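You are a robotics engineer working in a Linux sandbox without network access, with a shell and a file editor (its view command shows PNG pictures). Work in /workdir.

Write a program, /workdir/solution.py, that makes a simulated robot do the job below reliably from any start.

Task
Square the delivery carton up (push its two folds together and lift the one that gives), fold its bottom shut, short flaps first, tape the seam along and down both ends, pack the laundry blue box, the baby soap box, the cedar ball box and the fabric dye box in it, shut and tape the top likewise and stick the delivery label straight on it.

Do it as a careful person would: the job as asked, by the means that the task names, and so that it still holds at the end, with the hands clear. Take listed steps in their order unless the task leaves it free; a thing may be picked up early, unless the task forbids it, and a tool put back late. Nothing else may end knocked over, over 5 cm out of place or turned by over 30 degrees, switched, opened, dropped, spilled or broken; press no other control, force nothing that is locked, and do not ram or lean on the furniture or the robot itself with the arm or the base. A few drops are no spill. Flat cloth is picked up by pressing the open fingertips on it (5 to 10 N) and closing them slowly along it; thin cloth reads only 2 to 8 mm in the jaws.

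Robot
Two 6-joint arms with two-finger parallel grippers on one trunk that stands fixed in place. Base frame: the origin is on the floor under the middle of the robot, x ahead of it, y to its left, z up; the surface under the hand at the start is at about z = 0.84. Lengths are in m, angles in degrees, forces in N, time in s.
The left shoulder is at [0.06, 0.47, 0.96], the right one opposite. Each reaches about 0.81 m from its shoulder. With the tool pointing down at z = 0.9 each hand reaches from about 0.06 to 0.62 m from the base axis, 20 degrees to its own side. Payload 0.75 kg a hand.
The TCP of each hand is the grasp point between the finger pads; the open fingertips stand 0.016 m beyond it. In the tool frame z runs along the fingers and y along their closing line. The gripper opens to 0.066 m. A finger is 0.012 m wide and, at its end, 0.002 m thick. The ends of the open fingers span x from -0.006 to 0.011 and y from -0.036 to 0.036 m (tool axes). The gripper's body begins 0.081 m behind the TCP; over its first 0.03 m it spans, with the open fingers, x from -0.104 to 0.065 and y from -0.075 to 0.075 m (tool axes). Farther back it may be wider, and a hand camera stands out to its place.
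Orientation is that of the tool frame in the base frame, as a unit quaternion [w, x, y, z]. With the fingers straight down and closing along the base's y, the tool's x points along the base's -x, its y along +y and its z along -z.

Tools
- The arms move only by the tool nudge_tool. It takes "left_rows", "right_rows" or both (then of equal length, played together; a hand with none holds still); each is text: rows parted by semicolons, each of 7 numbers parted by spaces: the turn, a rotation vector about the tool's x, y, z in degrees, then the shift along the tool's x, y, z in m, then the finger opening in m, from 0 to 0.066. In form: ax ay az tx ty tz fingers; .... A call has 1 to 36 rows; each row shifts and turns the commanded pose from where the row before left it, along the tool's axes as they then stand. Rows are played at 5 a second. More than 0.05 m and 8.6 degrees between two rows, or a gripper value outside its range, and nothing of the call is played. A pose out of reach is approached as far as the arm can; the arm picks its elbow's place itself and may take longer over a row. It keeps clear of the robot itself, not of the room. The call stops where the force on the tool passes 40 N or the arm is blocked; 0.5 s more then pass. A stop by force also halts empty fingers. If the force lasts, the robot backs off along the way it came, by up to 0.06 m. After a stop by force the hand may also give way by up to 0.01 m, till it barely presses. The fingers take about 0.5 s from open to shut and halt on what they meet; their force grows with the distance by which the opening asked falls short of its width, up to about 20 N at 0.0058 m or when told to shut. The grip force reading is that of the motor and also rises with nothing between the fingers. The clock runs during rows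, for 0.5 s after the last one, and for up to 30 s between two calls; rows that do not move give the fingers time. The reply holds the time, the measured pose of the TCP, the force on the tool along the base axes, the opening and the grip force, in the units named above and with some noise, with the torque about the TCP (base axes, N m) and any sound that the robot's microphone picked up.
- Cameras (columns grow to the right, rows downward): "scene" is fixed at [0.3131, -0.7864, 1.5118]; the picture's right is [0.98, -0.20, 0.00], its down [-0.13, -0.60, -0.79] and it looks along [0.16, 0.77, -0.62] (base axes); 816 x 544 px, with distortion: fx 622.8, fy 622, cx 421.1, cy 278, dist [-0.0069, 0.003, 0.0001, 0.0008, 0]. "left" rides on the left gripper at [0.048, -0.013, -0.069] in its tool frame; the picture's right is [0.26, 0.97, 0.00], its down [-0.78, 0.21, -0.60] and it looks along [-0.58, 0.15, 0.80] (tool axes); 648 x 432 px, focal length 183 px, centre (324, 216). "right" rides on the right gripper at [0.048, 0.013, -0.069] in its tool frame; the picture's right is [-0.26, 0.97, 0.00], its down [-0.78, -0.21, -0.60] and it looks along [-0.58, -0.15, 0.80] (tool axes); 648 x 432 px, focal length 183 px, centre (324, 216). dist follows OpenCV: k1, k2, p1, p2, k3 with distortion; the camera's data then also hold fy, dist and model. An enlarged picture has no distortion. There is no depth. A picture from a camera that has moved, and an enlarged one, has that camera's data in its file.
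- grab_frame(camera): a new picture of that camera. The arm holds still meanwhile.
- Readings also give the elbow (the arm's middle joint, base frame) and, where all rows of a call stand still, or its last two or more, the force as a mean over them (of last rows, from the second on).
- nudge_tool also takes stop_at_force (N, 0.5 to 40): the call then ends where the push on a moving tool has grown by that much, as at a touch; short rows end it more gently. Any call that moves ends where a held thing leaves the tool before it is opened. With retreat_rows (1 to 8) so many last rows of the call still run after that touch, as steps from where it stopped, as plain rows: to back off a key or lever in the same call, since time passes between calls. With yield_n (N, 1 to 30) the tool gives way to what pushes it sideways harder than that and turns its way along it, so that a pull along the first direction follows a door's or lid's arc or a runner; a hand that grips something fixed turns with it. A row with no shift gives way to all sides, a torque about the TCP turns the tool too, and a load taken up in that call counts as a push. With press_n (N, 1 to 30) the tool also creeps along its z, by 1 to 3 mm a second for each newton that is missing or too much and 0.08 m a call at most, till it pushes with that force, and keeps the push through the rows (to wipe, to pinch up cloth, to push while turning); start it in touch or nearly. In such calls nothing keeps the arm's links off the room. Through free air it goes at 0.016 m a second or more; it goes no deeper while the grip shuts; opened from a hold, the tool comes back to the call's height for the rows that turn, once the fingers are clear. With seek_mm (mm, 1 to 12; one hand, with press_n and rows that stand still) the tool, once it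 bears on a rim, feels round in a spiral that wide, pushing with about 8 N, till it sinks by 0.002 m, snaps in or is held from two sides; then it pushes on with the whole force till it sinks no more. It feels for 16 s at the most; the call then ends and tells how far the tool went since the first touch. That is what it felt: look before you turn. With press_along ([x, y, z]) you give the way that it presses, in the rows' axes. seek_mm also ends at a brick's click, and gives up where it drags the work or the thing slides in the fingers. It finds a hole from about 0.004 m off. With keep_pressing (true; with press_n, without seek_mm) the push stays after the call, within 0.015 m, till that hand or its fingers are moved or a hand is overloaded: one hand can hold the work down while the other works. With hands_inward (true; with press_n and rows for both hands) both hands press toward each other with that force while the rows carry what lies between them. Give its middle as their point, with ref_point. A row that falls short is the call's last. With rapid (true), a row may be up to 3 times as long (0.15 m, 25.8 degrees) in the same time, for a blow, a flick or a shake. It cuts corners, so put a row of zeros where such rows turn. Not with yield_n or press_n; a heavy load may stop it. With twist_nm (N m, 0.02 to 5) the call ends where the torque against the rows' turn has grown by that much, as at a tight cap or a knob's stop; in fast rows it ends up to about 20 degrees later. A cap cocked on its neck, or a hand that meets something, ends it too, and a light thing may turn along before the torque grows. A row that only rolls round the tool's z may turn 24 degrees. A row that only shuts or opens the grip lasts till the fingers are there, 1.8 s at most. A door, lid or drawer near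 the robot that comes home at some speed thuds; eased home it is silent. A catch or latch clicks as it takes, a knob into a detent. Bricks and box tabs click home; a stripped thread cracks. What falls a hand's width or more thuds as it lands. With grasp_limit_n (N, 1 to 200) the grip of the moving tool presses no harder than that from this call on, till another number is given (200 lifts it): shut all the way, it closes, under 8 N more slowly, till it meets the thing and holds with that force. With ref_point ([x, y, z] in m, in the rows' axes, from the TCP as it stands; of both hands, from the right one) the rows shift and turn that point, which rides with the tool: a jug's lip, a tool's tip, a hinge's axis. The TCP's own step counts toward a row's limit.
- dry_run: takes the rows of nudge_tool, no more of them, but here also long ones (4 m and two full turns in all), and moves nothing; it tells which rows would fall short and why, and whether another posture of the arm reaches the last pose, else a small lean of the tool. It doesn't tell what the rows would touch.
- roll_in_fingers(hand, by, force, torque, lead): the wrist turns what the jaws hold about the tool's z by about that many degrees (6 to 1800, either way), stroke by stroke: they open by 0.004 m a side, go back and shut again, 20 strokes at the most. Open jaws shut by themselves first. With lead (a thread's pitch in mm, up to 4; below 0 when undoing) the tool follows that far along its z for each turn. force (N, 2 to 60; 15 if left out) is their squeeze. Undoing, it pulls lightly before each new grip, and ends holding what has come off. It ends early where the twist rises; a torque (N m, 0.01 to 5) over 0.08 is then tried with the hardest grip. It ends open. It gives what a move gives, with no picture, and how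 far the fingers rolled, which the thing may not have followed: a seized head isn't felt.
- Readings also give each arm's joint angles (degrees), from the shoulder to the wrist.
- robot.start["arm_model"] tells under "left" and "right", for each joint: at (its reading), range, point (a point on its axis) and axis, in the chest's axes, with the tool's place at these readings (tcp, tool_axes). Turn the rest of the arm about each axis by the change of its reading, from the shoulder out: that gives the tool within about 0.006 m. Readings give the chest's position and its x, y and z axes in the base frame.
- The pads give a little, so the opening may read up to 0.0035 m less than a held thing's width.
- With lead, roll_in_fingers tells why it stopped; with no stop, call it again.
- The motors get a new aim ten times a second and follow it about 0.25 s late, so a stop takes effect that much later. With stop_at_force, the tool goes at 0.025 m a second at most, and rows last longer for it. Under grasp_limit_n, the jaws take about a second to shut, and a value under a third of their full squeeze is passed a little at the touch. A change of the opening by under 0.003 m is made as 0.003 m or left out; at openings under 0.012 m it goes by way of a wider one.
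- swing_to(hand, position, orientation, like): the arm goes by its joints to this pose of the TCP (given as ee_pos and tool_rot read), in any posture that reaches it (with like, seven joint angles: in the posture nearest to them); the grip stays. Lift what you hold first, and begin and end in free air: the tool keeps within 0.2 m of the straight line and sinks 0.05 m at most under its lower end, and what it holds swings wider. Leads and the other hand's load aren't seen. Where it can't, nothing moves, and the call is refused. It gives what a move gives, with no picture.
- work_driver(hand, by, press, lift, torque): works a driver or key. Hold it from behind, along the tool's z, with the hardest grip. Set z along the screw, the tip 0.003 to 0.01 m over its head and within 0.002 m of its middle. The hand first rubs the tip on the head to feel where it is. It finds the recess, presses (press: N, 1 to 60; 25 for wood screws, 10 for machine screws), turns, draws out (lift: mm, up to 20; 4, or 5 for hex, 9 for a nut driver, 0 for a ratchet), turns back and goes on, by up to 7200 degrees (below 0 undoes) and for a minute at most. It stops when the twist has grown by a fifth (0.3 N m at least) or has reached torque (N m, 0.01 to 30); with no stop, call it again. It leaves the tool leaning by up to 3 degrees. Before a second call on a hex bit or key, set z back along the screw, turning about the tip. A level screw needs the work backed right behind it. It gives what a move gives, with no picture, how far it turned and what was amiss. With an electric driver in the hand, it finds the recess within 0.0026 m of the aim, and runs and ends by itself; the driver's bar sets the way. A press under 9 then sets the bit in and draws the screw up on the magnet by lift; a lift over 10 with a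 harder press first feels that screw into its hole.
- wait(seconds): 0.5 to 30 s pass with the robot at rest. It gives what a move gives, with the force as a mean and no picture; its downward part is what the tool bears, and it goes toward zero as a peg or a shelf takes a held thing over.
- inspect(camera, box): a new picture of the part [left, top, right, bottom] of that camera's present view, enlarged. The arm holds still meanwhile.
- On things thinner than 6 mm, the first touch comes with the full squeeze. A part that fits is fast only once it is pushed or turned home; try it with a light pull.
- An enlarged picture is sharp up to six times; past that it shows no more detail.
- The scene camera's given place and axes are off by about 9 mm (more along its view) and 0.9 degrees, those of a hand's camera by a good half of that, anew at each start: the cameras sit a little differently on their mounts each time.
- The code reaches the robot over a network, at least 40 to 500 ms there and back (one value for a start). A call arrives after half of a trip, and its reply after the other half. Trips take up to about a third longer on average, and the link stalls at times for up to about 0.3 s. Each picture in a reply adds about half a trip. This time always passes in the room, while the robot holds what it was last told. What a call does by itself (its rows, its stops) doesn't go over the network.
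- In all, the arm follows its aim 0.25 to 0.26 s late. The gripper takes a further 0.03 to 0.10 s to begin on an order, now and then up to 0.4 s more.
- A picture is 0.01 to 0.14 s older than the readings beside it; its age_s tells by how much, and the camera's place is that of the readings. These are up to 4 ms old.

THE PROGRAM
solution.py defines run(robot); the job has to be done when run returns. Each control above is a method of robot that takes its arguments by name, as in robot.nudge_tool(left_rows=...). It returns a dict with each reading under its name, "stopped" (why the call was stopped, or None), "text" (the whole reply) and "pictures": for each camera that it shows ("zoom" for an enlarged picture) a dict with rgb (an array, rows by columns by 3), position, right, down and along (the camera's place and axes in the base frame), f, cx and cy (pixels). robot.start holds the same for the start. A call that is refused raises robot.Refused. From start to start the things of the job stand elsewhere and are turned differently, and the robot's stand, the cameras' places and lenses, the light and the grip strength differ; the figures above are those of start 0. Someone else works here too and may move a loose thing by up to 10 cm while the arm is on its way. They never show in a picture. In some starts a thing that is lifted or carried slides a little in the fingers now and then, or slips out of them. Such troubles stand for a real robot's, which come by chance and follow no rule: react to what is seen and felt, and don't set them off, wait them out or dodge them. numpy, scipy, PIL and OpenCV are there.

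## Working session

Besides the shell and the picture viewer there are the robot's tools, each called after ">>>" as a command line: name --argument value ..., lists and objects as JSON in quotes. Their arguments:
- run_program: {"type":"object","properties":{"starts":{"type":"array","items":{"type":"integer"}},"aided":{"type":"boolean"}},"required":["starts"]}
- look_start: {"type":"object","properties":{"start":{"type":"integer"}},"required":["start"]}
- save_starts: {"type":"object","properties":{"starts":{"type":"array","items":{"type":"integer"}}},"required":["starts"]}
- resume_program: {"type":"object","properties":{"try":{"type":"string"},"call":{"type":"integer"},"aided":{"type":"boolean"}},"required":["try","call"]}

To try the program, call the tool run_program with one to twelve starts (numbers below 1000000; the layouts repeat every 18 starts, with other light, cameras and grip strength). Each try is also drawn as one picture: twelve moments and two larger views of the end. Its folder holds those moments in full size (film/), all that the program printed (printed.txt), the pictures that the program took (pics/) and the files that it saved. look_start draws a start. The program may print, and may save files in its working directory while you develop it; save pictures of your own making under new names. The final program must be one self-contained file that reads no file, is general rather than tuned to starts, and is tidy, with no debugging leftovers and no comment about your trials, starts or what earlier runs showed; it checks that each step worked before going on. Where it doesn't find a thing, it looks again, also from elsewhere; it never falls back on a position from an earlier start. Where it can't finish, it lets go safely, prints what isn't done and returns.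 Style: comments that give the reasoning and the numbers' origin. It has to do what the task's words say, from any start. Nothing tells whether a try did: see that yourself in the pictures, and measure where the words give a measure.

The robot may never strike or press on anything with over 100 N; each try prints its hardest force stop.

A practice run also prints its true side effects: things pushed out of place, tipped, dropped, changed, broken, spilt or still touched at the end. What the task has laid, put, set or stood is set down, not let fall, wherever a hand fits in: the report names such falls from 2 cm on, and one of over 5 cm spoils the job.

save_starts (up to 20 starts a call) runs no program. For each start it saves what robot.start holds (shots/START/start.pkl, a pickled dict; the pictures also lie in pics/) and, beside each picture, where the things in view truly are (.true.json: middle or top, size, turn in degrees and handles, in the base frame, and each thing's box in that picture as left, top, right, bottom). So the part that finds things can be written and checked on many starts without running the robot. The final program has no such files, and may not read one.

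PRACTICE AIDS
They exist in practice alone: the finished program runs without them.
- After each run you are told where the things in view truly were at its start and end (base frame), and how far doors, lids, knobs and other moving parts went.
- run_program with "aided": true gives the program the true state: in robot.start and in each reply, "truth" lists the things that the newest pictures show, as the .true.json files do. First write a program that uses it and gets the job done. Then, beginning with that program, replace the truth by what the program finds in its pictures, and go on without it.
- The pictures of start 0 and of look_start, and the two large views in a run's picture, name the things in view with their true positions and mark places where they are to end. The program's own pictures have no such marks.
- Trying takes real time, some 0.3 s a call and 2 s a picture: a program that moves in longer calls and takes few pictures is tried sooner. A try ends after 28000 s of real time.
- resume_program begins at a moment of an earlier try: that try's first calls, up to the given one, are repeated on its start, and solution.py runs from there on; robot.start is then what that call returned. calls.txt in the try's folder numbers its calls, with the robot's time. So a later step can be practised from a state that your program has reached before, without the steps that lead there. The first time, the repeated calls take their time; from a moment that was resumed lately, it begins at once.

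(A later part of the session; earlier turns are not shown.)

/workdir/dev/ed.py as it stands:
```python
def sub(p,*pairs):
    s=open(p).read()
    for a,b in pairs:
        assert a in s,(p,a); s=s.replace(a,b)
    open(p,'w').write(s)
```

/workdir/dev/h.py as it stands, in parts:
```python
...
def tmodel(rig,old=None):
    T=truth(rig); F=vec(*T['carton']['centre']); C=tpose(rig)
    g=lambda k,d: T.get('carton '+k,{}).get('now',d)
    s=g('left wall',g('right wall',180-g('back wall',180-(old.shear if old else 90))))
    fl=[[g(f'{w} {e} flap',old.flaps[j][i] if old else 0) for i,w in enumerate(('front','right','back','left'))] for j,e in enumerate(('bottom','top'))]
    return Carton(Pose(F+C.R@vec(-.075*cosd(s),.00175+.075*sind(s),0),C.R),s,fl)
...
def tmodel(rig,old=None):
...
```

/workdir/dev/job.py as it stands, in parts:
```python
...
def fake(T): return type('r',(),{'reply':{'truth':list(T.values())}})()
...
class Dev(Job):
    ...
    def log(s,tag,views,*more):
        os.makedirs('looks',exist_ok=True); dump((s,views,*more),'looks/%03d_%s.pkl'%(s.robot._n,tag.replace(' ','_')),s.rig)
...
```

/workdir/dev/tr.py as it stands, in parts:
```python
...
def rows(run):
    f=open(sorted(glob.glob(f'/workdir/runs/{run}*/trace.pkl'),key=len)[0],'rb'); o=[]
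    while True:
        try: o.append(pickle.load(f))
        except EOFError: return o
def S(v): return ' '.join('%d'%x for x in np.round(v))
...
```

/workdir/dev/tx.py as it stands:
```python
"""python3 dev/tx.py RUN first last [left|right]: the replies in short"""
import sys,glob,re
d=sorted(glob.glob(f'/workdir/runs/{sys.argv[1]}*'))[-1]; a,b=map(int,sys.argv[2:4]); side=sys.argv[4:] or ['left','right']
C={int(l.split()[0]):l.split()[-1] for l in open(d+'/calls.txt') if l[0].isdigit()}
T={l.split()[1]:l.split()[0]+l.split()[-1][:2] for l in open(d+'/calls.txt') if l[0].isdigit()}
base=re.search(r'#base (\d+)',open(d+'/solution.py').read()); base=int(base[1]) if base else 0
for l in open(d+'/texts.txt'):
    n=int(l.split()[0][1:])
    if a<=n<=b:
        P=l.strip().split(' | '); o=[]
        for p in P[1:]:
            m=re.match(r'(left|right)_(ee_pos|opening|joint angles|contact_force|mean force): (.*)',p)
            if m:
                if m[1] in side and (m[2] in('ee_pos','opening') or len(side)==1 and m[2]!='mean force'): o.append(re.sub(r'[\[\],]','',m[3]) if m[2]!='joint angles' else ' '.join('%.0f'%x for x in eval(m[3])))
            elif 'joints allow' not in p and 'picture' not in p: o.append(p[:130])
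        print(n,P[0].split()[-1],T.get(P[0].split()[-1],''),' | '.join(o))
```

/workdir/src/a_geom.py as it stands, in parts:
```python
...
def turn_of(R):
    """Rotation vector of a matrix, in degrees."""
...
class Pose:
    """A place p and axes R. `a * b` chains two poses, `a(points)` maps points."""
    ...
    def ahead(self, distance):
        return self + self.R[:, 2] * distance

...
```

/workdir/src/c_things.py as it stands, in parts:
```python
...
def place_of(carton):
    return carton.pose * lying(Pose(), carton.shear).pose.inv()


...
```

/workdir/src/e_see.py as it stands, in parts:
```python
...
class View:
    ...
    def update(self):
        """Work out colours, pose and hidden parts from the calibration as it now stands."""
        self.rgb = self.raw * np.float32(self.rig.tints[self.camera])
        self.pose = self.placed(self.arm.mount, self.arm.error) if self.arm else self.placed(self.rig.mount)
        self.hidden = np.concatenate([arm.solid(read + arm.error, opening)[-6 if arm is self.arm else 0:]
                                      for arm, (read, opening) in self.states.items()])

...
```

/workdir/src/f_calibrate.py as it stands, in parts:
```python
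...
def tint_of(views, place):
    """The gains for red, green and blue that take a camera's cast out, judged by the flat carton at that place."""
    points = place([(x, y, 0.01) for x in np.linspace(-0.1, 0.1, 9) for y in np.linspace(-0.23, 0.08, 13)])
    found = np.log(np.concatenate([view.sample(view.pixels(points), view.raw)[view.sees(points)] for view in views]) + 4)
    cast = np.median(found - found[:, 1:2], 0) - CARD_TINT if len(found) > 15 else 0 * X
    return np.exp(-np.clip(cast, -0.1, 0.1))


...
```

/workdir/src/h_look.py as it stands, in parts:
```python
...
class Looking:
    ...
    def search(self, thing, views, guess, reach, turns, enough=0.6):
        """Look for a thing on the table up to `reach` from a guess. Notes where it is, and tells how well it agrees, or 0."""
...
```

```bash
cd /workdir; cat src/z_job.py src/l_square.py; cat runs/112_start12/log.txt | sed -n 14,70p
```

```text
from q_label import *
# ---------------------------------------------------------------- the job


class Job(Looking, Squaring, Closing, Taping, Turning, Packing, Labelling):
    def __init__(self, robot):
        self.robot, self.rig = robot, Rig(robot)
        self.left, self.right = self.rig.arms
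        self.held = {'left': (), 'right': ()}
        self.carton = self.gun_home = None
        self.strips, self.in_one_piece = 0, False  # how often the present seam has been taped, and how the last time
        self.gun = Thing('tape gun', ['red', 'tape'], (0.306, 0.125, 0.058), GUN_BLOCKS, GUN_SHAPE, HANDLE)
        self.boxes = [Thing(name, [colour], size) for name, colour, size in GOODS]
        self.label, self.feeder = Thing('label', ['white'], LABEL), Thing('label feeder', ['dark'], FEEDER)
        self.boards = [Thing(name, ['grey'], (0.34, wide, BOARD), span((-0.17, 0.17), (-wide / 2, wide / 2), (-BOARD, 0))[None],
                             block((0, 0, 0), (0.34, wide, 0.0004))[None])
                       for name, wide in (('tape gun board', 0.16), ('goods board', 0.22))]
        # Till the table has been surveyed, the hands keep 0.1 m above it, and clear of its far side.
        self.room = np.array([PLATFORM, span((0.2, 1.1), (-0.9, 0.9), (0.7, TABLE + 0.1)), span((0.68, 1.1), (-0.9, 0.9), (0.7, 1.3))])

    def work_place(self, upright):
        """Where both hands reach the standing carton best, between the two boards (from a search over the moves)."""
        right, left = self.boards[0].blocks()[..., 1].max(), self.boards[1].blocks()[..., 1].min()
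        if upright:
            x = self.table_edge + 0.065
            return Pose((x, min(max(-0.12 - 0.5 * (x - 0.335), right + 0.2), left - 0.145), TABLE + LID), rot_z(np.interp(x, (0.335, 0.435), (134, 130))))
        # On its open flaps it tips easily, so it goes as far onto the table as the left hand can follow.
        x = max(0.375, min(self.table_edge + 0.095, 0.415), self.table_edge + 0.06)
        return Pose((x, min(max(-0.155, right + 0.155), left - 0.15), TABLE + HINGE[0] + FLAP), rot_z(np.interp(x, (0.39, 0.43), (121, 118))))

    def steps(self):
        """Per step: what it is, how it is done, how to tell that it is done, and whether the carton stands upright
        for it (None as long as it is too limp to be slid back to its place)."""
        def bent(least, *walls):
            return lambda: self.carton.flaps[TOP, list(walls)].min() > least

        def packing(box, end, side):
            return f'pack the {box.name}', lambda: self.pack(box, end, side), lambda: not box.pose, True

        return [
            ('square the carton up', self.square_up, lambda: not self.carton.lies, None),
            ('fold the short bottom flaps', self.fold_short_flaps, bent(55, LEFT, RIGHT), None),
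            ('crease the short bottom flaps', self.crease_short_flaps, bent(CREASED, LEFT, RIGHT), None),
            ('fold the long bottom flaps', self.fold_long_flaps, bent(45, FAR, NEAR), False),
            ('tape the bottom', lambda: self.tape(self.boards[0].pose.p[1] - 0.16), self.is_taped, False),
            ('turn the carton over', lambda: self.turn_over(self.work_place(True)), lambda: self.carton.flaps[BOTTOM].min() > 45, False),
            ('spread the long top flaps', self.spread_long_flaps, lambda: self.carton.flaps[TOP, [FAR, NEAR]].max() < -28, True),
            *map(packing, self.boxes, (1, -1, 1, -1), (-1, -1, 1, 1)),
            ('fold the short top flaps', self.fold_short_flaps, bent(55, LEFT, RIGHT), True),
            ('fold the long top flaps', self.fold_long_flaps_over_goods, bent(42, FAR, NEAR), True),
            ('tape the top', lambda: self.tape(self.gun_home.p[1]), self.is_taped, True),
            ('put the tape gun back', self.put_gun_back, self.is_gun_back, None),
            ('stick the label on', self.put_label, self.is_labelled, True),
        ]

    def square_up(self):
        if self.carton.shear < 60:
            self.open_tube()
        else:
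            self.stand_tube(self.work_place(False))

    def achieve(self, goal, act, reached, upright):
        for _ in range(6):
            if upright is not None and not any(arm.load for arm in self.rig.arms):
                place = self.work_place(upright)
                off = place.inv() * self.carton.pose
                if norm(off.p[:2]) > 0.015 or abs(heading(off.R[:, 0])) > 5:
                    self.attempt('slide the carton back', lambda: self.shift_carton(place))
            self.attempt(goal, act)
            if reached():
                return
            print(f'! {goal}: not yet')
        raise Trouble(f'six tries to {goal} failed')

    def attempt(self, goal, act):
        """Do something once, get clear if it goes wrong, and see what has become of the carton."""
        before = self.carton.copy()
        try:
            act()
        except (Trouble, self.robot.Refused) as trouble:
            print(f'! {goal}: {trouble}')
            self.troubled()
            self.recover()
        if not self.carton.lies:
            self.carton.come_to_rest()
        self.see_carton(before, *[lying(place_of(before), 2)] * bool(before.lies))

    def recover(self):
        """Draw the hands back, look for what has slipped out of them, and lay the gun down for a fresh grip."""
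        for _ in range(3):
            try:
                fallen = [thing for thing in (self.gun, *self.boxes) if thing.holder and thing.holder.has_lost_load()]
                for thing in fallen:
                    self.let_go(thing)
                for arm in (self.right, self.left):
                    self.draw_back(arm)
                for thing in fallen:
                    self.find_gun() if thing is self.gun else self.account_for(thing)
                if self.gun.holder:
                    self.show_gun()
                    self.lay_gun(self.gun.pose.p[1])
                return
            except (Trouble, self.robot.Refused) as trouble:
                print(f'! get clear: {trouble}')
                self.troubled()
        raise Trouble('the hands cannot get clear')

    def draw_back(self, arm):
        if not len(self.held[arm.name]):
            arm.load = None
            self.rig.move({arm: (arm.pose, max(arm.grip, 0.03))})
        up = 0.13 if self.gun.holder is arm else 0.06  # far enough for the tape to tear off
        for back in (0.05, 0.02, 0):
            way = [arm.pose.ahead(-back / 2) + 0.01 * Z, arm.pose.ahead(-back) + up * Z]
            if arm.courses([arm.pose] + way, 1.0):
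                return self.rig.move({arm: way}, speed=0.08)

    def clear_away(self):
        """Put down what the hands still hold, and fold both arms up."""
        for box in self.boxes:
            if box.holder is self.left:
                self.set_down(box, box.pose, OPEN)
            elif box.holder:
                self.stow(box, 0, 1)
        if self.gun_home and not self.is_gun_back():
            self.put_gun_back()
        for arm in self.rig.arms:
            self.rest(arm)

    def troubled(self):
        pass


def run(robot):
    job = Job(robot)
    steps = job.steps()
    try:
        job.survey()
        while steps:
            job.achieve(*steps[0])
            del steps[0]
    except (Trouble, robot.Refused) as trouble:
        print(f'Stopped, because {trouble}. Not done: {", ".join(step[0] for step in steps)}.')
    try:
        job.clear_away()
    except (Trouble, robot.Refused) as trouble:
        print(f'Not all is cleared away, because {trouble}.')
from h_look import *
# ---------------------------------------------------------------- squaring the carton

OVERBEND = 132  # the corners keep six tenths of this; much less lets the tube fall flat again


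def sweep(start, end):
    return np.linspace(start, end, 2 + int(abs(end - start) / 6))


class Squaring:
    def open_tube(self):
        """The left fingertips push against the left fold's flap and hold the lower wall by the 4 mm that its own flap
        stands out. The right ones push the right fold toward them and lift it."""
        rig, left, right = self.rig, self.left, self.right
        place = place_of(self.carton)
        across = -0.04  # lifted any farther from the left hand, the carton would tip and slip from under it

        def lip(x, z):
            """The left tool with its foremost corner x beyond the lower flap's edge."""
            return tip(place((x - HINGE[0] - FLAP + 0.006 * sind(slant), along, z)), place.R @ aim(slant, 42, 90))

        def fold(angle, radius=WIDE - 0.007, dip=None):
            """The right tool with its rear finger at the fold: alone, it fits between that and the tape gun's board."""
            R = place.R @ aim(90, dip or np.interp(angle, (0, 14, 45, 90), (83, 66, 62, 40)), 90)
            return tip(place((across, -LONG / 2 - radius * cosd(angle), 0.003 + radius * sind(angle))) + R[:, 1] * OPEN / 2, R)

        for slant, along in ((-25, 0), (-35, 0), (-45, 0.01), (-55, 0.025), (-62, 0.042), (-62, 0.06)):
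            if left.stretch(lip(0.01, 0)) < REACH:
                break
        gap = distances(place([(across, -LONG / 2 - WIDE, 0.005)]), self.boards[0].blocks()).min()
        beside = fold(0, WIDE + np.clip(gap - 0.007, 0.003, 0.007))
        self.travel(right, beside + 0.05 * Z, OPEN)
        self.travel(left, lip(-0.01, 0.05), 0)
        self.carton_stays()
        rig.move({left: lip(-0.01, 0.012), right: beside + 0.016 * Z}, speed=0.06)
        rig.settle(left, right)
        # The lip is only 3.5 mm high, so the left fingers feel for the table first.
        rig.move({left: left.pressing(lip(-0.01, 0), -3 * Z), right: beside}, speed=0.03)
        table = left.pose.ahead(TIP).p[2] - TABLE
        self.note(f'felt {table:.4f} {slant} gap {gap:.3f}')
        rig.move({left: lip(-0.01, table + 0.008)}, speed=0.03)
        rig.settle(left, within=0.0008)
        rig.move({left: lip(0.007, table + 0.008)}, speed=0.03)
        rig.move({left: left.pressing(lip(0.007, table + CARD), -9 * Z)}, speed=0.03)
        reached = 0
        for angle in (0, 8, 18, 40, OVERBEND):
            self.note(f'lift {reached} {left.pose.ahead(TIP).p[2] - TABLE - table:.4f}')
            if left.pose.ahead(TIP).p[2] < TABLE + table + CARD / 3:
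                break  # the left fingers have dropped off the lip
            rig.move({right: [fold(angle) for angle in sweep(reached, angle)]}, speed=0.07 if angle else 0.03)
            reached = angle
        else:
            self.dwell()
        back = [fold(angle, dip=40) for angle in sweep(OVERBEND, 60)] if reached == OVERBEND else map(fold, sweep(reached, 2))
        rig.move({right: list(back)}, speed=0.07)
        rig.move({right: right.goal.ahead(-0.06), left: [lip(0.004, 0.012), lip(-0.04, 0.03)]}, speed=0.08)
        self.carton = lying(place, 78 if reached == OVERBEND else 3)

    def stand_tube(self, goal):
        """The right jaws reach into the tube and take its upper wall behind the flap's crease. They push it square,
        and stand it on its top flaps at `goal`, with the wall that they hold toward the robot."""
        rig, right = self.rig, self.right
        place, shear = place_of(self.carton), self.carton.shear
        grip = tip(vec(0, WIDE / 2 + CARD / 2, 0.009 - HINGE[0]), EYE)

        def at(angle):
            carton = lying(place, angle)
            return carton.pose * (grip + vec(-cosd(angle), sind(angle) - 1, 0) * WIDE / 2)

        self.travel(right, at(shear).ahead(-0.11), 0.04, like=vec(85, 15, 125, -95, 87, -127))
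        self.carton_stays()
        rig.move({right: at(shear).ahead(-0.05)})
        rig.settle(right)
        rig.move({right: [at(shear), 0.0]}, speed=0.08, hold=2)
        if not 0.001 < right.opening < 0.006:
            raise Trouble('the wall is not between the jaws')
        # Bent to their stop at 135 degrees, the corners come to rest square. The table's friction holds the lower wall.
        for shift, press in ((-0.035, 5), (0, 8), (0, 8)):
            if shear > 86:
                break
            place = place + shift * Y
            rig.move({right: at(shear) + 0.004 * Z}, speed=0.08)
            rig.move({right: [right.pressing(at(angle), -press * Z) for angle in sweep(shear, 135)]}, speed=0.07)
            self.dwell()
            rig.move({right: [right.pressing(at(angle), -press * Z) for angle in sweep(135, 92)]}, speed=0.07)
            rig.move({right: at(90) + 0.012 * Z}, speed=0.06)
            views = self.shots('left', 'scene')
            carton, agreement = self.fit_carton(views, lying(place + 0.012 * Z, 85), vec(5, 15, 3, 1, 1, 2))
            self.seen_carton(views, carton, agreement)
            shear = carton.shear if agreement > 0.6 else 80
        right.load = (0.12, -grip.p, right.opening)
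        end = Pose(goal.p, goal.R @ np.diag([-1.0, 1, -1])) * grip
        rig.move({right: at(90) + vec(-0.02, -0.02, 0.065)})
        last = right.posture(end + 0.035 * Z, right.q_goal)
        if last is None:
            raise Trouble('the carton cannot be turned upright')
        way = [right.forward(q) for q in np.linspace(right.q_goal, last, 14)]
        self.carton = Carton(goal, 90)
        rig.move({right: [pose + Z * max(0, TABLE + 0.03 - Carton(pose * grip.inv(), 90).blocks()[..., 2].min())
                          for pose in way]}, speed=0.15)
        rig.move({right: [end + 0.015 * Z, end - 0.001 * Z]}, speed=0.05)
        right.load = None
        rig.move({right: 0.03}, hold=2)
        rig.move({right: end.ahead(-0.1)})
== square call 57 t=79 made 56
[63] see carton 1.00 [446 -185 846] s 90 sh 2 [0 0 0 0] err [-0.1 0.7 0.1] -0.1 0.1 [0 0 0 0]
[86] see carton 0.60 [448 -146 908] s 91 sh 60 [0 0 0 0] err [-0.3 0.7 0.4] -0.0 1.4 [0 0 0 0]
[90] see carton 0.78 [448 -146 908] s 91 sh 59 [0 0 0 0] err [-0.4 0.6 -0.1] 0.0 0.8 [0 0 0 0]
! square the carton up: not yet
! square the carton up: the right hand has no free way to [0.412 -0.345 0.913]
 at call 90 travel:77 < travel:27 < open_tube:33 < square_up:58 < attempt:79
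[99] see carton 0.91 [448 -146 907] s 91 sh 59 [0 0 0 0] err [0. 0.2 -0.6] 0.0 0.4 [0 0 0 0]
! square the carton up: not yet
! square the carton up: the right hand has no free way to [0.413 -0.345 0.912]
 at call 99 travel:77 < travel:27 < open_tube:33 < square_up:58 < attempt:79
[108] see carton 0.90 [448 -146 907] s 91 sh 59 [0 0 0 0] err [0.1 0.3 -0.8] 0.0 0.5 [0 0 0 0]
! square the carton up: not yet
! square the carton up: the right hand has no free way to [0.413 -0.345 0.912]
 at call 108 travel:77 < travel:27 < open_tube:33 < square_up:58 < attempt:79
[117] see carton 0.92 [448 -146 907] s 91 sh 59 [0 0 0 0] err [0.1 0.2 -0.9] 0.1 0.5 [0 0 0 0]
! square the carton up: not yet
! square the carton up: the right hand has no free way to [0.413 -0.345 0.912]
 at call 117 travel:77 < travel:27 < open_tube:33 < square_up:58 < attempt:79
[126] see carton 0.92 [448 -146 907] s 91 sh 59 [0 0 0 0] err [0. 0.1 -1. ] 0.1 0.5 [0 0 0 0]
! square the carton up: not yet
! square the carton up: the right hand has no free way to [0.413 -0.345 0.912]
 at call 126 travel:77 < travel:27 < open_tube:33 < square_up:58 < attempt:79
[135] see carton 0.93 [448 -146 907] s 91 sh 59 [0 0 0 0] err [0.1 0.2 -1.1] 0.1 0.5 [0 0 0 0]
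! square the carton up: not yet
TROUBLE six tries to square the carton up failed call 135
 at call 135 achieve:73 < go:81
```

```bash
cd /workdir; python3 - <<'E'
import sys; sys.path.insert(0,'dev')
from ed import sub
sub('src/f_calibrate.py',("np.clip(cast, -0.1, 0.1)","np.clip(cast, -0.3, 0.3)"))
sub('src/e_see.py',("""        self.rgb = self.raw * np.float32(self.rig.tints[self.camera])
""","""        gains = np.float32(self.rig.tints[self.camera])
        self.rgb = np.minimum(self.raw * gains, 255 * gains.min())  # what is overexposed stays white
"""))
E
cat dev/tr.py; python3 dev/tx.py 112_start12 64 92 | cut -c1-220; cat dev/job.py
```

```text
"""python3 dev/tr.py RUN a b: per call the true carton against the believed one, the tips and the roller"""
from job import *
def rows(run):
    f=open(sorted(glob.glob(f'/workdir/runs/{run}*/trace.pkl'),key=len)[0],'rb'); o=[]
    while True:
        try: o.append(pickle.load(f))
        except EOFError: return o
def S(v): return ' '.join('%d'%x for x in np.round(v))
if __name__=='__main__':
    a,b=map(int,sys.argv[2:4]); old=None
    for r in rows(sys.argv[1]):
        if not r['carton']: continue
        B=Carton(Pose(*r['carton'][:2]),*r['carton'][2:]); t=old=tmodel(fake(r['truth']),old) or old
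        if not a<=r['n']<=b: continue
        if not t.lies: t=canon(t,B.seam)
        d=B.pose.inv()*t.pose; L,R=[Pose(x[0],x[1]) for x in r['arms']]; Ti=t.pose.inv()
        o=[r['n'],'dC',S(d.p*1000),'/',' '.join('%.1f'%x for x in turn_of(d.R)),'sh%.0f'%t.shear,S(t.flaps[1]),'| L',S((Ti(L.ahead(TIP).p)-LID*Z)*1000)]
        g=r['truth'].get('red tape gun')
        if r['gun'] and g:
            P=R.inv(); c=P(g['centre']); u=unit(c-P(g['handles'][0])-.0165*Y); w=unit(np.cross(u,Y)); G=R*Pose(c,np.column_stack([u,np.cross(w,u),w]))
            I=Pose(*r['gun']); goal=Pose(*r['arms'][1][2:4]); ax=Ti.R@G.R[:,2]
            o+=['| ro',S((Ti(G(ROLLER))-LID*Z)*1000),'ax',S(np.degrees(ax[::2])*np.sign(ax[1])),'defl',S(Ti.R@((R*I)(ROLLER)-(goal*I)(ROLLER))*1000)]
        else: o+=['| R',S((Ti(R.ahead(TIP).p)-LID*Z)*1000),'op',S([x[4]*1000 for x in r['arms']])]
        print(*o,*[h[7:] for h in r['heard']])
64 94.0 63nu 0.2951 -0.1042 0.8592 | 0.0 | 0.4051 -0.3527 0.8781 | 0.0659
65 95.0 64nu 0.2955 -0.1037 0.8571 | 0.0 | 0.4045 -0.3523 0.8772 | 0.0659
66 96.0 65nu 0.2957 -0.1038 0.8572 | 0.0 | 0.4043 -0.3545 0.8759 | 0.0659
67 97.1 66nu 0.2959 -0.1039 0.8573 | 0.0 | 0.4055 -0.3539 0.8765 | 0.0659
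68 98.6 67nu 0.2958 -0.103 0.8458 | 0.0 | 0.4047 -0.3534 0.8606 | 0.0659
69 100.0 68nu 0.2957 -0.1049 0.8534 | 0.0 | 0.4044 -0.3534 0.86 | 0.0659
70 101.4 69nu 0.3103 -0.1054 0.8538 | 0.0 | 0.4042 -0.3534 0.8597 | 0.0659
71 103.0 70nu 0.3108 -0.1055 0.8512 | 0.0 | 0.4043 -0.3532 0.8605 | 0.0657
72 104.6 71nu 0.3095 -0.1052 0.8491 | 0.0 | 0.4074 -0.3437 0.8625 | 0.0657
73 106.0 72nu 0.3094 -0.1052 0.8491 | 0.0 | 0.4036 -0.3457 0.8829 | 0.0659
74 107.6 73nu 0.3097 -0.1051 0.8491 | 0.0 | 0.4029 -0.3441 0.9078 | 0.0659
75 109.3 74nu 0.3105 -0.1048 0.849 | 0.0 | 0.4047 -0.321 0.9576 | 0.0659
76 115.4 75nu 0.3108 -0.1048 0.849 | 0.0 | 0.3998 -0.1142 0.9861 | 0.065
77 126.1 76wa 0.3109 -0.1049 0.849 | 0.0 | 0.3997 -0.1128 0.985 | 0.0654
78 129.7 77nu 0.311 -0.1049 0.849 | 0.0 | 0.4025 -0.2882 1.0004 | 0.0655
79 131.9 78nu 0.2654 -0.1033 0.8735 | 0.0 | 0.4012 -0.3336 1.0341 | 0.0659
80 133.7 79nu 0.2649 -0.1025 0.874 | 0.0659 | 0.4016 -0.3338 1.0349 | 0.0659
81 135.0 80sw 0.2235 -0.0871 0.9766 | 0.0659 | 0.4017 -0.3339 1.0353 | 0.0659
82 136.9 81sw 0.347 0.0188 1.1386 | 0.0659 | 0.4017 -0.3348 1.0352 | 0.0659
83 taken  
84 139.3 83sw 0.3464 0.019 1.1402 | 0.0659 | 0.3177 -0.2493 1.134 | 0.0659
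85 taken  
86 taken  
87 145.1 86sw 0.3336 0.0116 1.1424 | 0.0659 | 0.3179 -0.2491 1.1372 | 0.0659
88 taken  
89 147.1 88sw 0.3337 0.0116 1.1428 | 0.0659 | 0.3757 -0.2952 1.1315 | 0.0659
90 taken  
91 152.1 90nu 0.3336 0.0112 1.1429 | 0.0659 | 0.3772 -0.295 1.1315 | 0.0659
92 154.5 91nu 0.3335 0.0111 1.143 | 0.0659 | 0.3677 -0.3182 1.2339 | 0.0659
"""dev: the real Job, with every look compared with the truth and logged"""
from rec import *
import builtins
_print=builtins.print
def _p(*a,**k):
    with open('log.txt','a') as f: _print(re.sub(r' +',' ',' '.join(map(str,a))).replace('[ ','['),file=f)
mm=lambda v,n=0:(np.asarray(v)*1000).round(n).astype(float if n else int)
def fake(T): return type('r',(),{'reply':{'truth':list(T.values())}})()
STEPS='survey square short crease long tape turn spread pack1 pack2 pack3 pack4 short2 top tape2 home label end'.split()
class Dev(Job):
    real=True; table_slant=-.65; cheat=False; verbose=False
    def __init__(s,robot):
        Job.__init__(s,robot); s.T={}
    def refusals(s,robot): return open('log.txt').read().count('refused') if os.path.exists('log.txt') else 0
    def T_(s,views=()):
        T={}
        for v in views: T.update(v.truth)
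        T.update(truth(s.rig)); return T
    def shot(s,c):
        v=Job.shot(s,c); s.T.update(v.truth); return v
    def troubled(s):
        import traceback; print('  at call',s.robot._n,' < '.join(f'{f.name}:{f.lineno}' for f in traceback.extract_tb(sys.exc_info()[2])[::-1]))
        dump(s,'trouble_%03d.pkl'%s.robot._n,s.rig); s.troubles=getattr(s,'troubles',0)+1
        if s.troubles>s.patience: raise SystemError('enough')
    patience=6
    def find_flat_carton(s):
        V=Job.find_flat_carton(s)
        if s.T:
            t=tmodel(fake(s.T)); G=place_of(s.carton)*place_of(t).inv(); p=place_of(t).p; R=rot_z(heading(G.R[:,0]))
            s.rig.gauge=G=Pose(G(p)*(1,1,0)+p*Z-R@p,R)
            for v in V: v.truth={k:h._gauged(t,G) for k,t in v.truth.items()}
            print('gauge',mm(G(p)-p),round(heading(R[:,0]),1),[a.error.round(1).tolist() for a in s.rig.arms])
        s.log('cal',V); return V
    def log(s,tag,views,*more):
        os.makedirs('looks',exist_ok=True); dump((s,views,*more),'looks/%03d_%s.pkl'%(s.robot._n,tag.replace(' ','_')),s.rig)
    def true_pose(s,thing,views=()):
        T=s.T_(views); t=T.get({'tape gun':'red tape gun'}.get(thing.name,thing.name))
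        if not t: return None,None
        if thing is s.gun and thing.holder:
            P=s.right.pose.inv(); c=P(t['centre']); u=unit(c-P(t['handles'][0])-.0165*Y); w=unit(np.cross(u,Y)); return s.right.pose*Pose(c,np.column_stack([u,np.cross(w,u),w])),t
        yaw=t['yaw']+(90 if thing.name[-4:] in('abel','eder','oard') else 0)
        return Pose(vec(*t['centre'])+Z*BOARD/2*thing.name.endswith('board'),rot_z(yaw)),t
    def seen(s,thing,views,pose,agreement):
        P,t=s.true_pose(thing,views); o=[pose.p]
        if P and thing is s.gun and thing.holder:
            I=s.right.pose.inv(); piv=lambda p:'%.1f'%math.degrees(math.asin((I*p).R[2,0])); s.true_in_hand=I*P
            o=['roller err',mm(I(pose(ROLLER))-I(P(ROLLER))),'piv',piv(pose),'true',piv(P),mm((I*P).p)]
        elif P: o=['err',mm(pose.p-P.p,1),'yaw %.1f'%wrap(heading(pose.R[:,0])-heading(P.R[:,0]),180)]+(['tilt',t['tilt']] if t['tilt'] else [])
        print(f'[{s.robot._n}] see',thing.name.split()[-1 if thing.name[-1]!='x' else 0],'held'*bool(thing.holder),'%.2f'%agreement,*o)
        s.log(thing.name+'_held'*bool(thing.holder),views,thing,pose,P)
    def see_held(s,thing,cams):
        s.true_in_hand=None; ok=Job.see_held(s,thing,cams)
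        if s.cheat and thing is s.gun and s.true_in_hand: thing.in_hand=s.true_in_hand
        return ok
    def true_carton(s,views=()):
        T=s.T_(views)
        if not T: return None
        t=s.rig.tc=tmodel(fake(T),getattr(s.rig,'tc',None)); return t if t is None or t.lies else canon(t,s.carton.seam)
    def seen_carton(s,views,c,agreement):
        t=s.true_carton(views); d=lambda a:str(np.round(a).astype(int)).replace('  ',' ')
        print(f'[{s.robot._n}] see carton %.2f'%agreement,mm(c.pose.p),'s %.0f sh %.0f'%(c.seam,c.shear),d(c.flaps[1]),*(['err',mm(c.pose.p-t.pose.p,1),'%.1f %.1f'%(wrap(c.seam-t.seam),c.shear-t.shear),d(c.flaps[1]-t.flaps[1])] if t else []))
        s.log('carton',views,s.carton,c,t)
    def note(s,tag):
        t=s.true_carton() if s.verbose else None
        if t: print('  ',tag,f'n={s.robot._n}','dC',mm(t.pose.p-s.carton.pose.p),'ds %.0f sh %.0f'%(wrap(t.seam-s.carton.seam),t.shear),t.flaps[1].round().astype(int),*['%s%s op%.0f'%(a.name[0],mm(a.pose.p-a.goal.p),a.opening*1000) for a in s.rig.arms],*heard(s.rig))
    def look(s,tag):
        if not s.verbose or not s.T: return
        c=s.true_carton(); R=s.right; P,_=s.true_pose(s.gun); P=P or R.pose*s.gun.in_hand; Ci=s.carton.pose.inv()
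        print('  ',*mm((tag[0],tag[1]-LID)),'dC',mm((Ci*c.pose).p),'ro',mm(c.pose.inv()(P(ROLLER))-LID*Z),'miss',mm(Ci.R@tag[3]),'st',mm(Ci.R@s.steer),'piv%.0f'%math.degrees(math.asin((R.pose.inv()*P).R[2,0])),*[x[7:] for x in heard(s.rig)])
    def tl(s,tag):
        t=truth(s.rig).get('label'); Ci=s.carton.pose.inv()
        if s.verbose: print('  ',tag,t and (mm(Ci(t['centre'])-LID*Z),'yaw %.0f'%wrap(t['yaw']-90-s.carton.seam,180),t['tilt']),'tips',*[mm(Ci(a.pose.ahead(TIP).p)-LID*Z) for a in s.rig.arms],*heard(s.rig))
def go(robot,first='survey',last='end',src=None,**kw):
    """src: run folder whose state before step `first` is taken up"""
    import traceback; builtins.print=_p
    if src: j=undump(f'/workdir/runs/{src}/before_{first}.pkl',robot); j.rig.take(robot.start)
    else: j=Dev(robot)
    vars(j).update(kw); t=time.time(); j.rig.job=j
    for name in STEPS[STEPS.index(first):STEPS.index(last)+1]:
        dump(j,f'before_{name}.pkl',j.rig); print(f'== {name} call {robot._n} t={time.time()-t:.0f} made {robot._n-1-j.refusals(robot)}')
        try: j.survey() if name=='survey' else j.clear_away() if name=='end' else j.achieve(*j.steps()[STEPS.index(name)-1])
        except Trouble as e: print('TROUBLE',e,'call',robot._n); j.troubled(); _print('TROUBLE',name,e); return j
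    if name!='end': dump(j,f'before_{STEPS[STEPS.index(name)+1]}.pkl',j.rig)
    print('== finished call',robot._n,'made',robot._n-1-j.refusals(robot)); return j
def at_call(j,run,n):
    """put the arms of an undumped job where they were at that call"""
    for l in open(f'/workdir/runs/{run}/texts.txt'):
        if l.startswith(f'#{n} '):
            for a in j.rig.arms:
                g=eval(re.search(a.name+r'_joint angles: (\[.*?\])',l)[1]); a.read=vec(*g[:2],*g[3:])*a.signs; a.q=a.q_goal=a.read+a.error; a.pose=a.goal=a.forward(a.q); a.grip=a.opening=float(re.search(a.name+r'_opening: ([\d.]+)',l)[1])
```

```bash
cd /workdir/dev; cat > /tmp/a.py <<'E'
import sys; sys.path.insert(0,'/workdir/dev')
from tr import *
for run in sys.argv[1:]:
    print(run); old=None
    n0=int(re.search(r'== square call (\d+)',open(f'/workdir/runs/{run}/log.txt').read())[1]); last=None
    for r in rows(run):
        t=old=tmodel(fake(r['truth']),old) or old
        if n0+10<=r['n']<=n0+42 and t is not None and t.lies:
            P=place_of(t); L,R=[Pose(x[0],x[1]) for x in r['arms']]
            o=(S((P.p-vec(0,0,TABLE))*1000),'sh %.0f'%t.shear,'tilt',S(turn_of(P.R)))
            if o!=last: print(r['n'],*o,'L',S(P.inv()(L.ahead(TIP).p)*1000),'R',S(P.inv()(R.ahead(TIP).p)*1000),*r['heard'])
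            last=o
E
python3 /tmp/a.py 112_start12 112_start13 112_start22; cd ..; grep -A8 "== square" runs/11[12]*/log.txt | grep -E "see carton" | awk -F'[ ]' '{print substr($1,6,12),$10,$11}' | awk '{a[$1]=a[$1]" "$3} END{for(k in a) print k,a[k]}'
```

```text
112_start12
67 446 -111 0 sh 2 tilt 0 0 0 L -139 1 11 R -40 -235 22
68 446 -111 3 sh 2 tilt 1 0 0 L -139 1 -3 R -40 -234 9
69 446 -111 4 sh 2 tilt 2 0 0 L -139 0 4 R -40 -234 9
70 447 -111 4 sh 2 tilt 2 0 0 L -125 -1 4 R -40 -234 10
71 447 -111 2 sh 2 tilt 1 0 0 L -125 -2 3 R -40 -234 9
72 446 -109 0 sh 2 tilt 0 0 1 L -125 -1 3 R -40 -226 8
73 446 -109 0 sh 8 tilt 0 0 1 L -126 -2 3 R -42 -226 30
74 446 -108 0 sh 15 tilt 0 0 1 L -125 -2 3 R -43 -224 57
75 447 -108 1 sh 36 tilt 0 0 1 L -125 -2 2 R -43 -200 108
76 447 -107 0 sh 130 tilt 0 0 1 L -125 -2 3 R -42 8 145
77 447 -107 0 sh 131 tilt 0 0 1 L -125 -2 3 R -42 10 144
78 447 -107 0 sh 59 tilt 0 0 1 L -125 -2 3 R -43 -165 158
79 447 -107 0 sh 58 tilt 0 0 1 L -170 1 27 R -46 -210 191
112_start13
69 442 -116 0 sh 2 tilt 0 0 -1 L -139 0 11 R -39 -234 24
70 442 -116 1 sh 2 tilt 0 0 -1 L -140 1 -1 R -39 -234 8
71 442 -116 2 sh 2 tilt 1 0 -1 L -140 -1 6 R -39 -234 9
74 446 -117 3 sh 2 tilt 1 0 -2 L -127 -2 8 R -38 -234 9
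75 446 -117 2 sh 2 tilt 1 0 -2 L -126 -1 3 R -38 -234 8
76 446 -116 0 sh 2 tilt 0 0 -2 L -127 -2 3 R -36 -226 8
77 446 -116 0 sh 9 tilt 0 0 -1 L -127 -2 3 R -38 -225 32
78 446 -116 1 sh 18 tilt 0 0 -1 L -127 -2 3 R -39 -222 59
79 446 -115 0 sh 40 tilt 0 0 -1 L -127 -2 3 R -39 -195 110
80 446 -115 0 sh 132 tilt 0 0 -1 L -127 -2 3 R -42 5 136
82 446 -115 0 sh 88 tilt 0 0 -1 L -127 -2 3 R -44 -161 151
112_start22
67 546 -165 4 sh 2 tilt 2 0 0 L -141 25 5 R -39 -235 10
71 550 -166 4 sh 2 tilt 2 0 -1 L -135 20 3 R -39 -234 10
72 551 -166 4 sh 2 tilt 2 0 -2 L -133 22 -4 R -38 -234 10
73 554 -161 0 sh 2 tilt 0 0 -3 L -137 14 0 R -38 -228 11
78 555 -161 0 sh 2 tilt 0 0 -3 L -132 86 178 R -153 -161 212
80 554 -161 0 sh 2 tilt 0 0 -3 L -132 86 178 R -153 -161 212
84 555 -161 0 sh 2 tilt 0 0 -3 L -141 25 52 R -39 -234 58
86 554 -161 0 sh 2 tilt 0 0 -3 L -141 25 52 R -39 -234 58
91 555 -161 3 sh 2 tilt 2 0 -3 L -141 27 -3 R -40 -234 11
92 555 -161 4 sh 2 tilt 2 0 -3 L -141 26 6 R -40 -234 11
96 557 -162 4 sh 2 tilt 2 0 -4 L -130 23 4 R -40 -234 10
97 558 -162 1 sh 2 tilt 0 0 -4 L -129 22 3 R -40 -234 9
98 558 -161 0 sh 2 tilt 0 0 -4 L -130 22 3 R -39 -227 10
99 558 -161 1 sh 8 tilt 0 0 -4 L -129 22 3 R -39 -227 29
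112_start15/  2 89 89 91 90 91
111_start8/l  2 88 89 91 92 91
112_start16/  2 88 88 91 91 91
112_start22/  2 3 2 88 88 91
111_start6/l  2 88 88 92 91 92
112_start10/  2 88 89 93 93 93
111_start7/l  2 89 89 93 92 92
112_start11/  2 89 88 91 91 92
112_start12/  2 60 59 59
112_start13/  2 88 88 92 92 92
```

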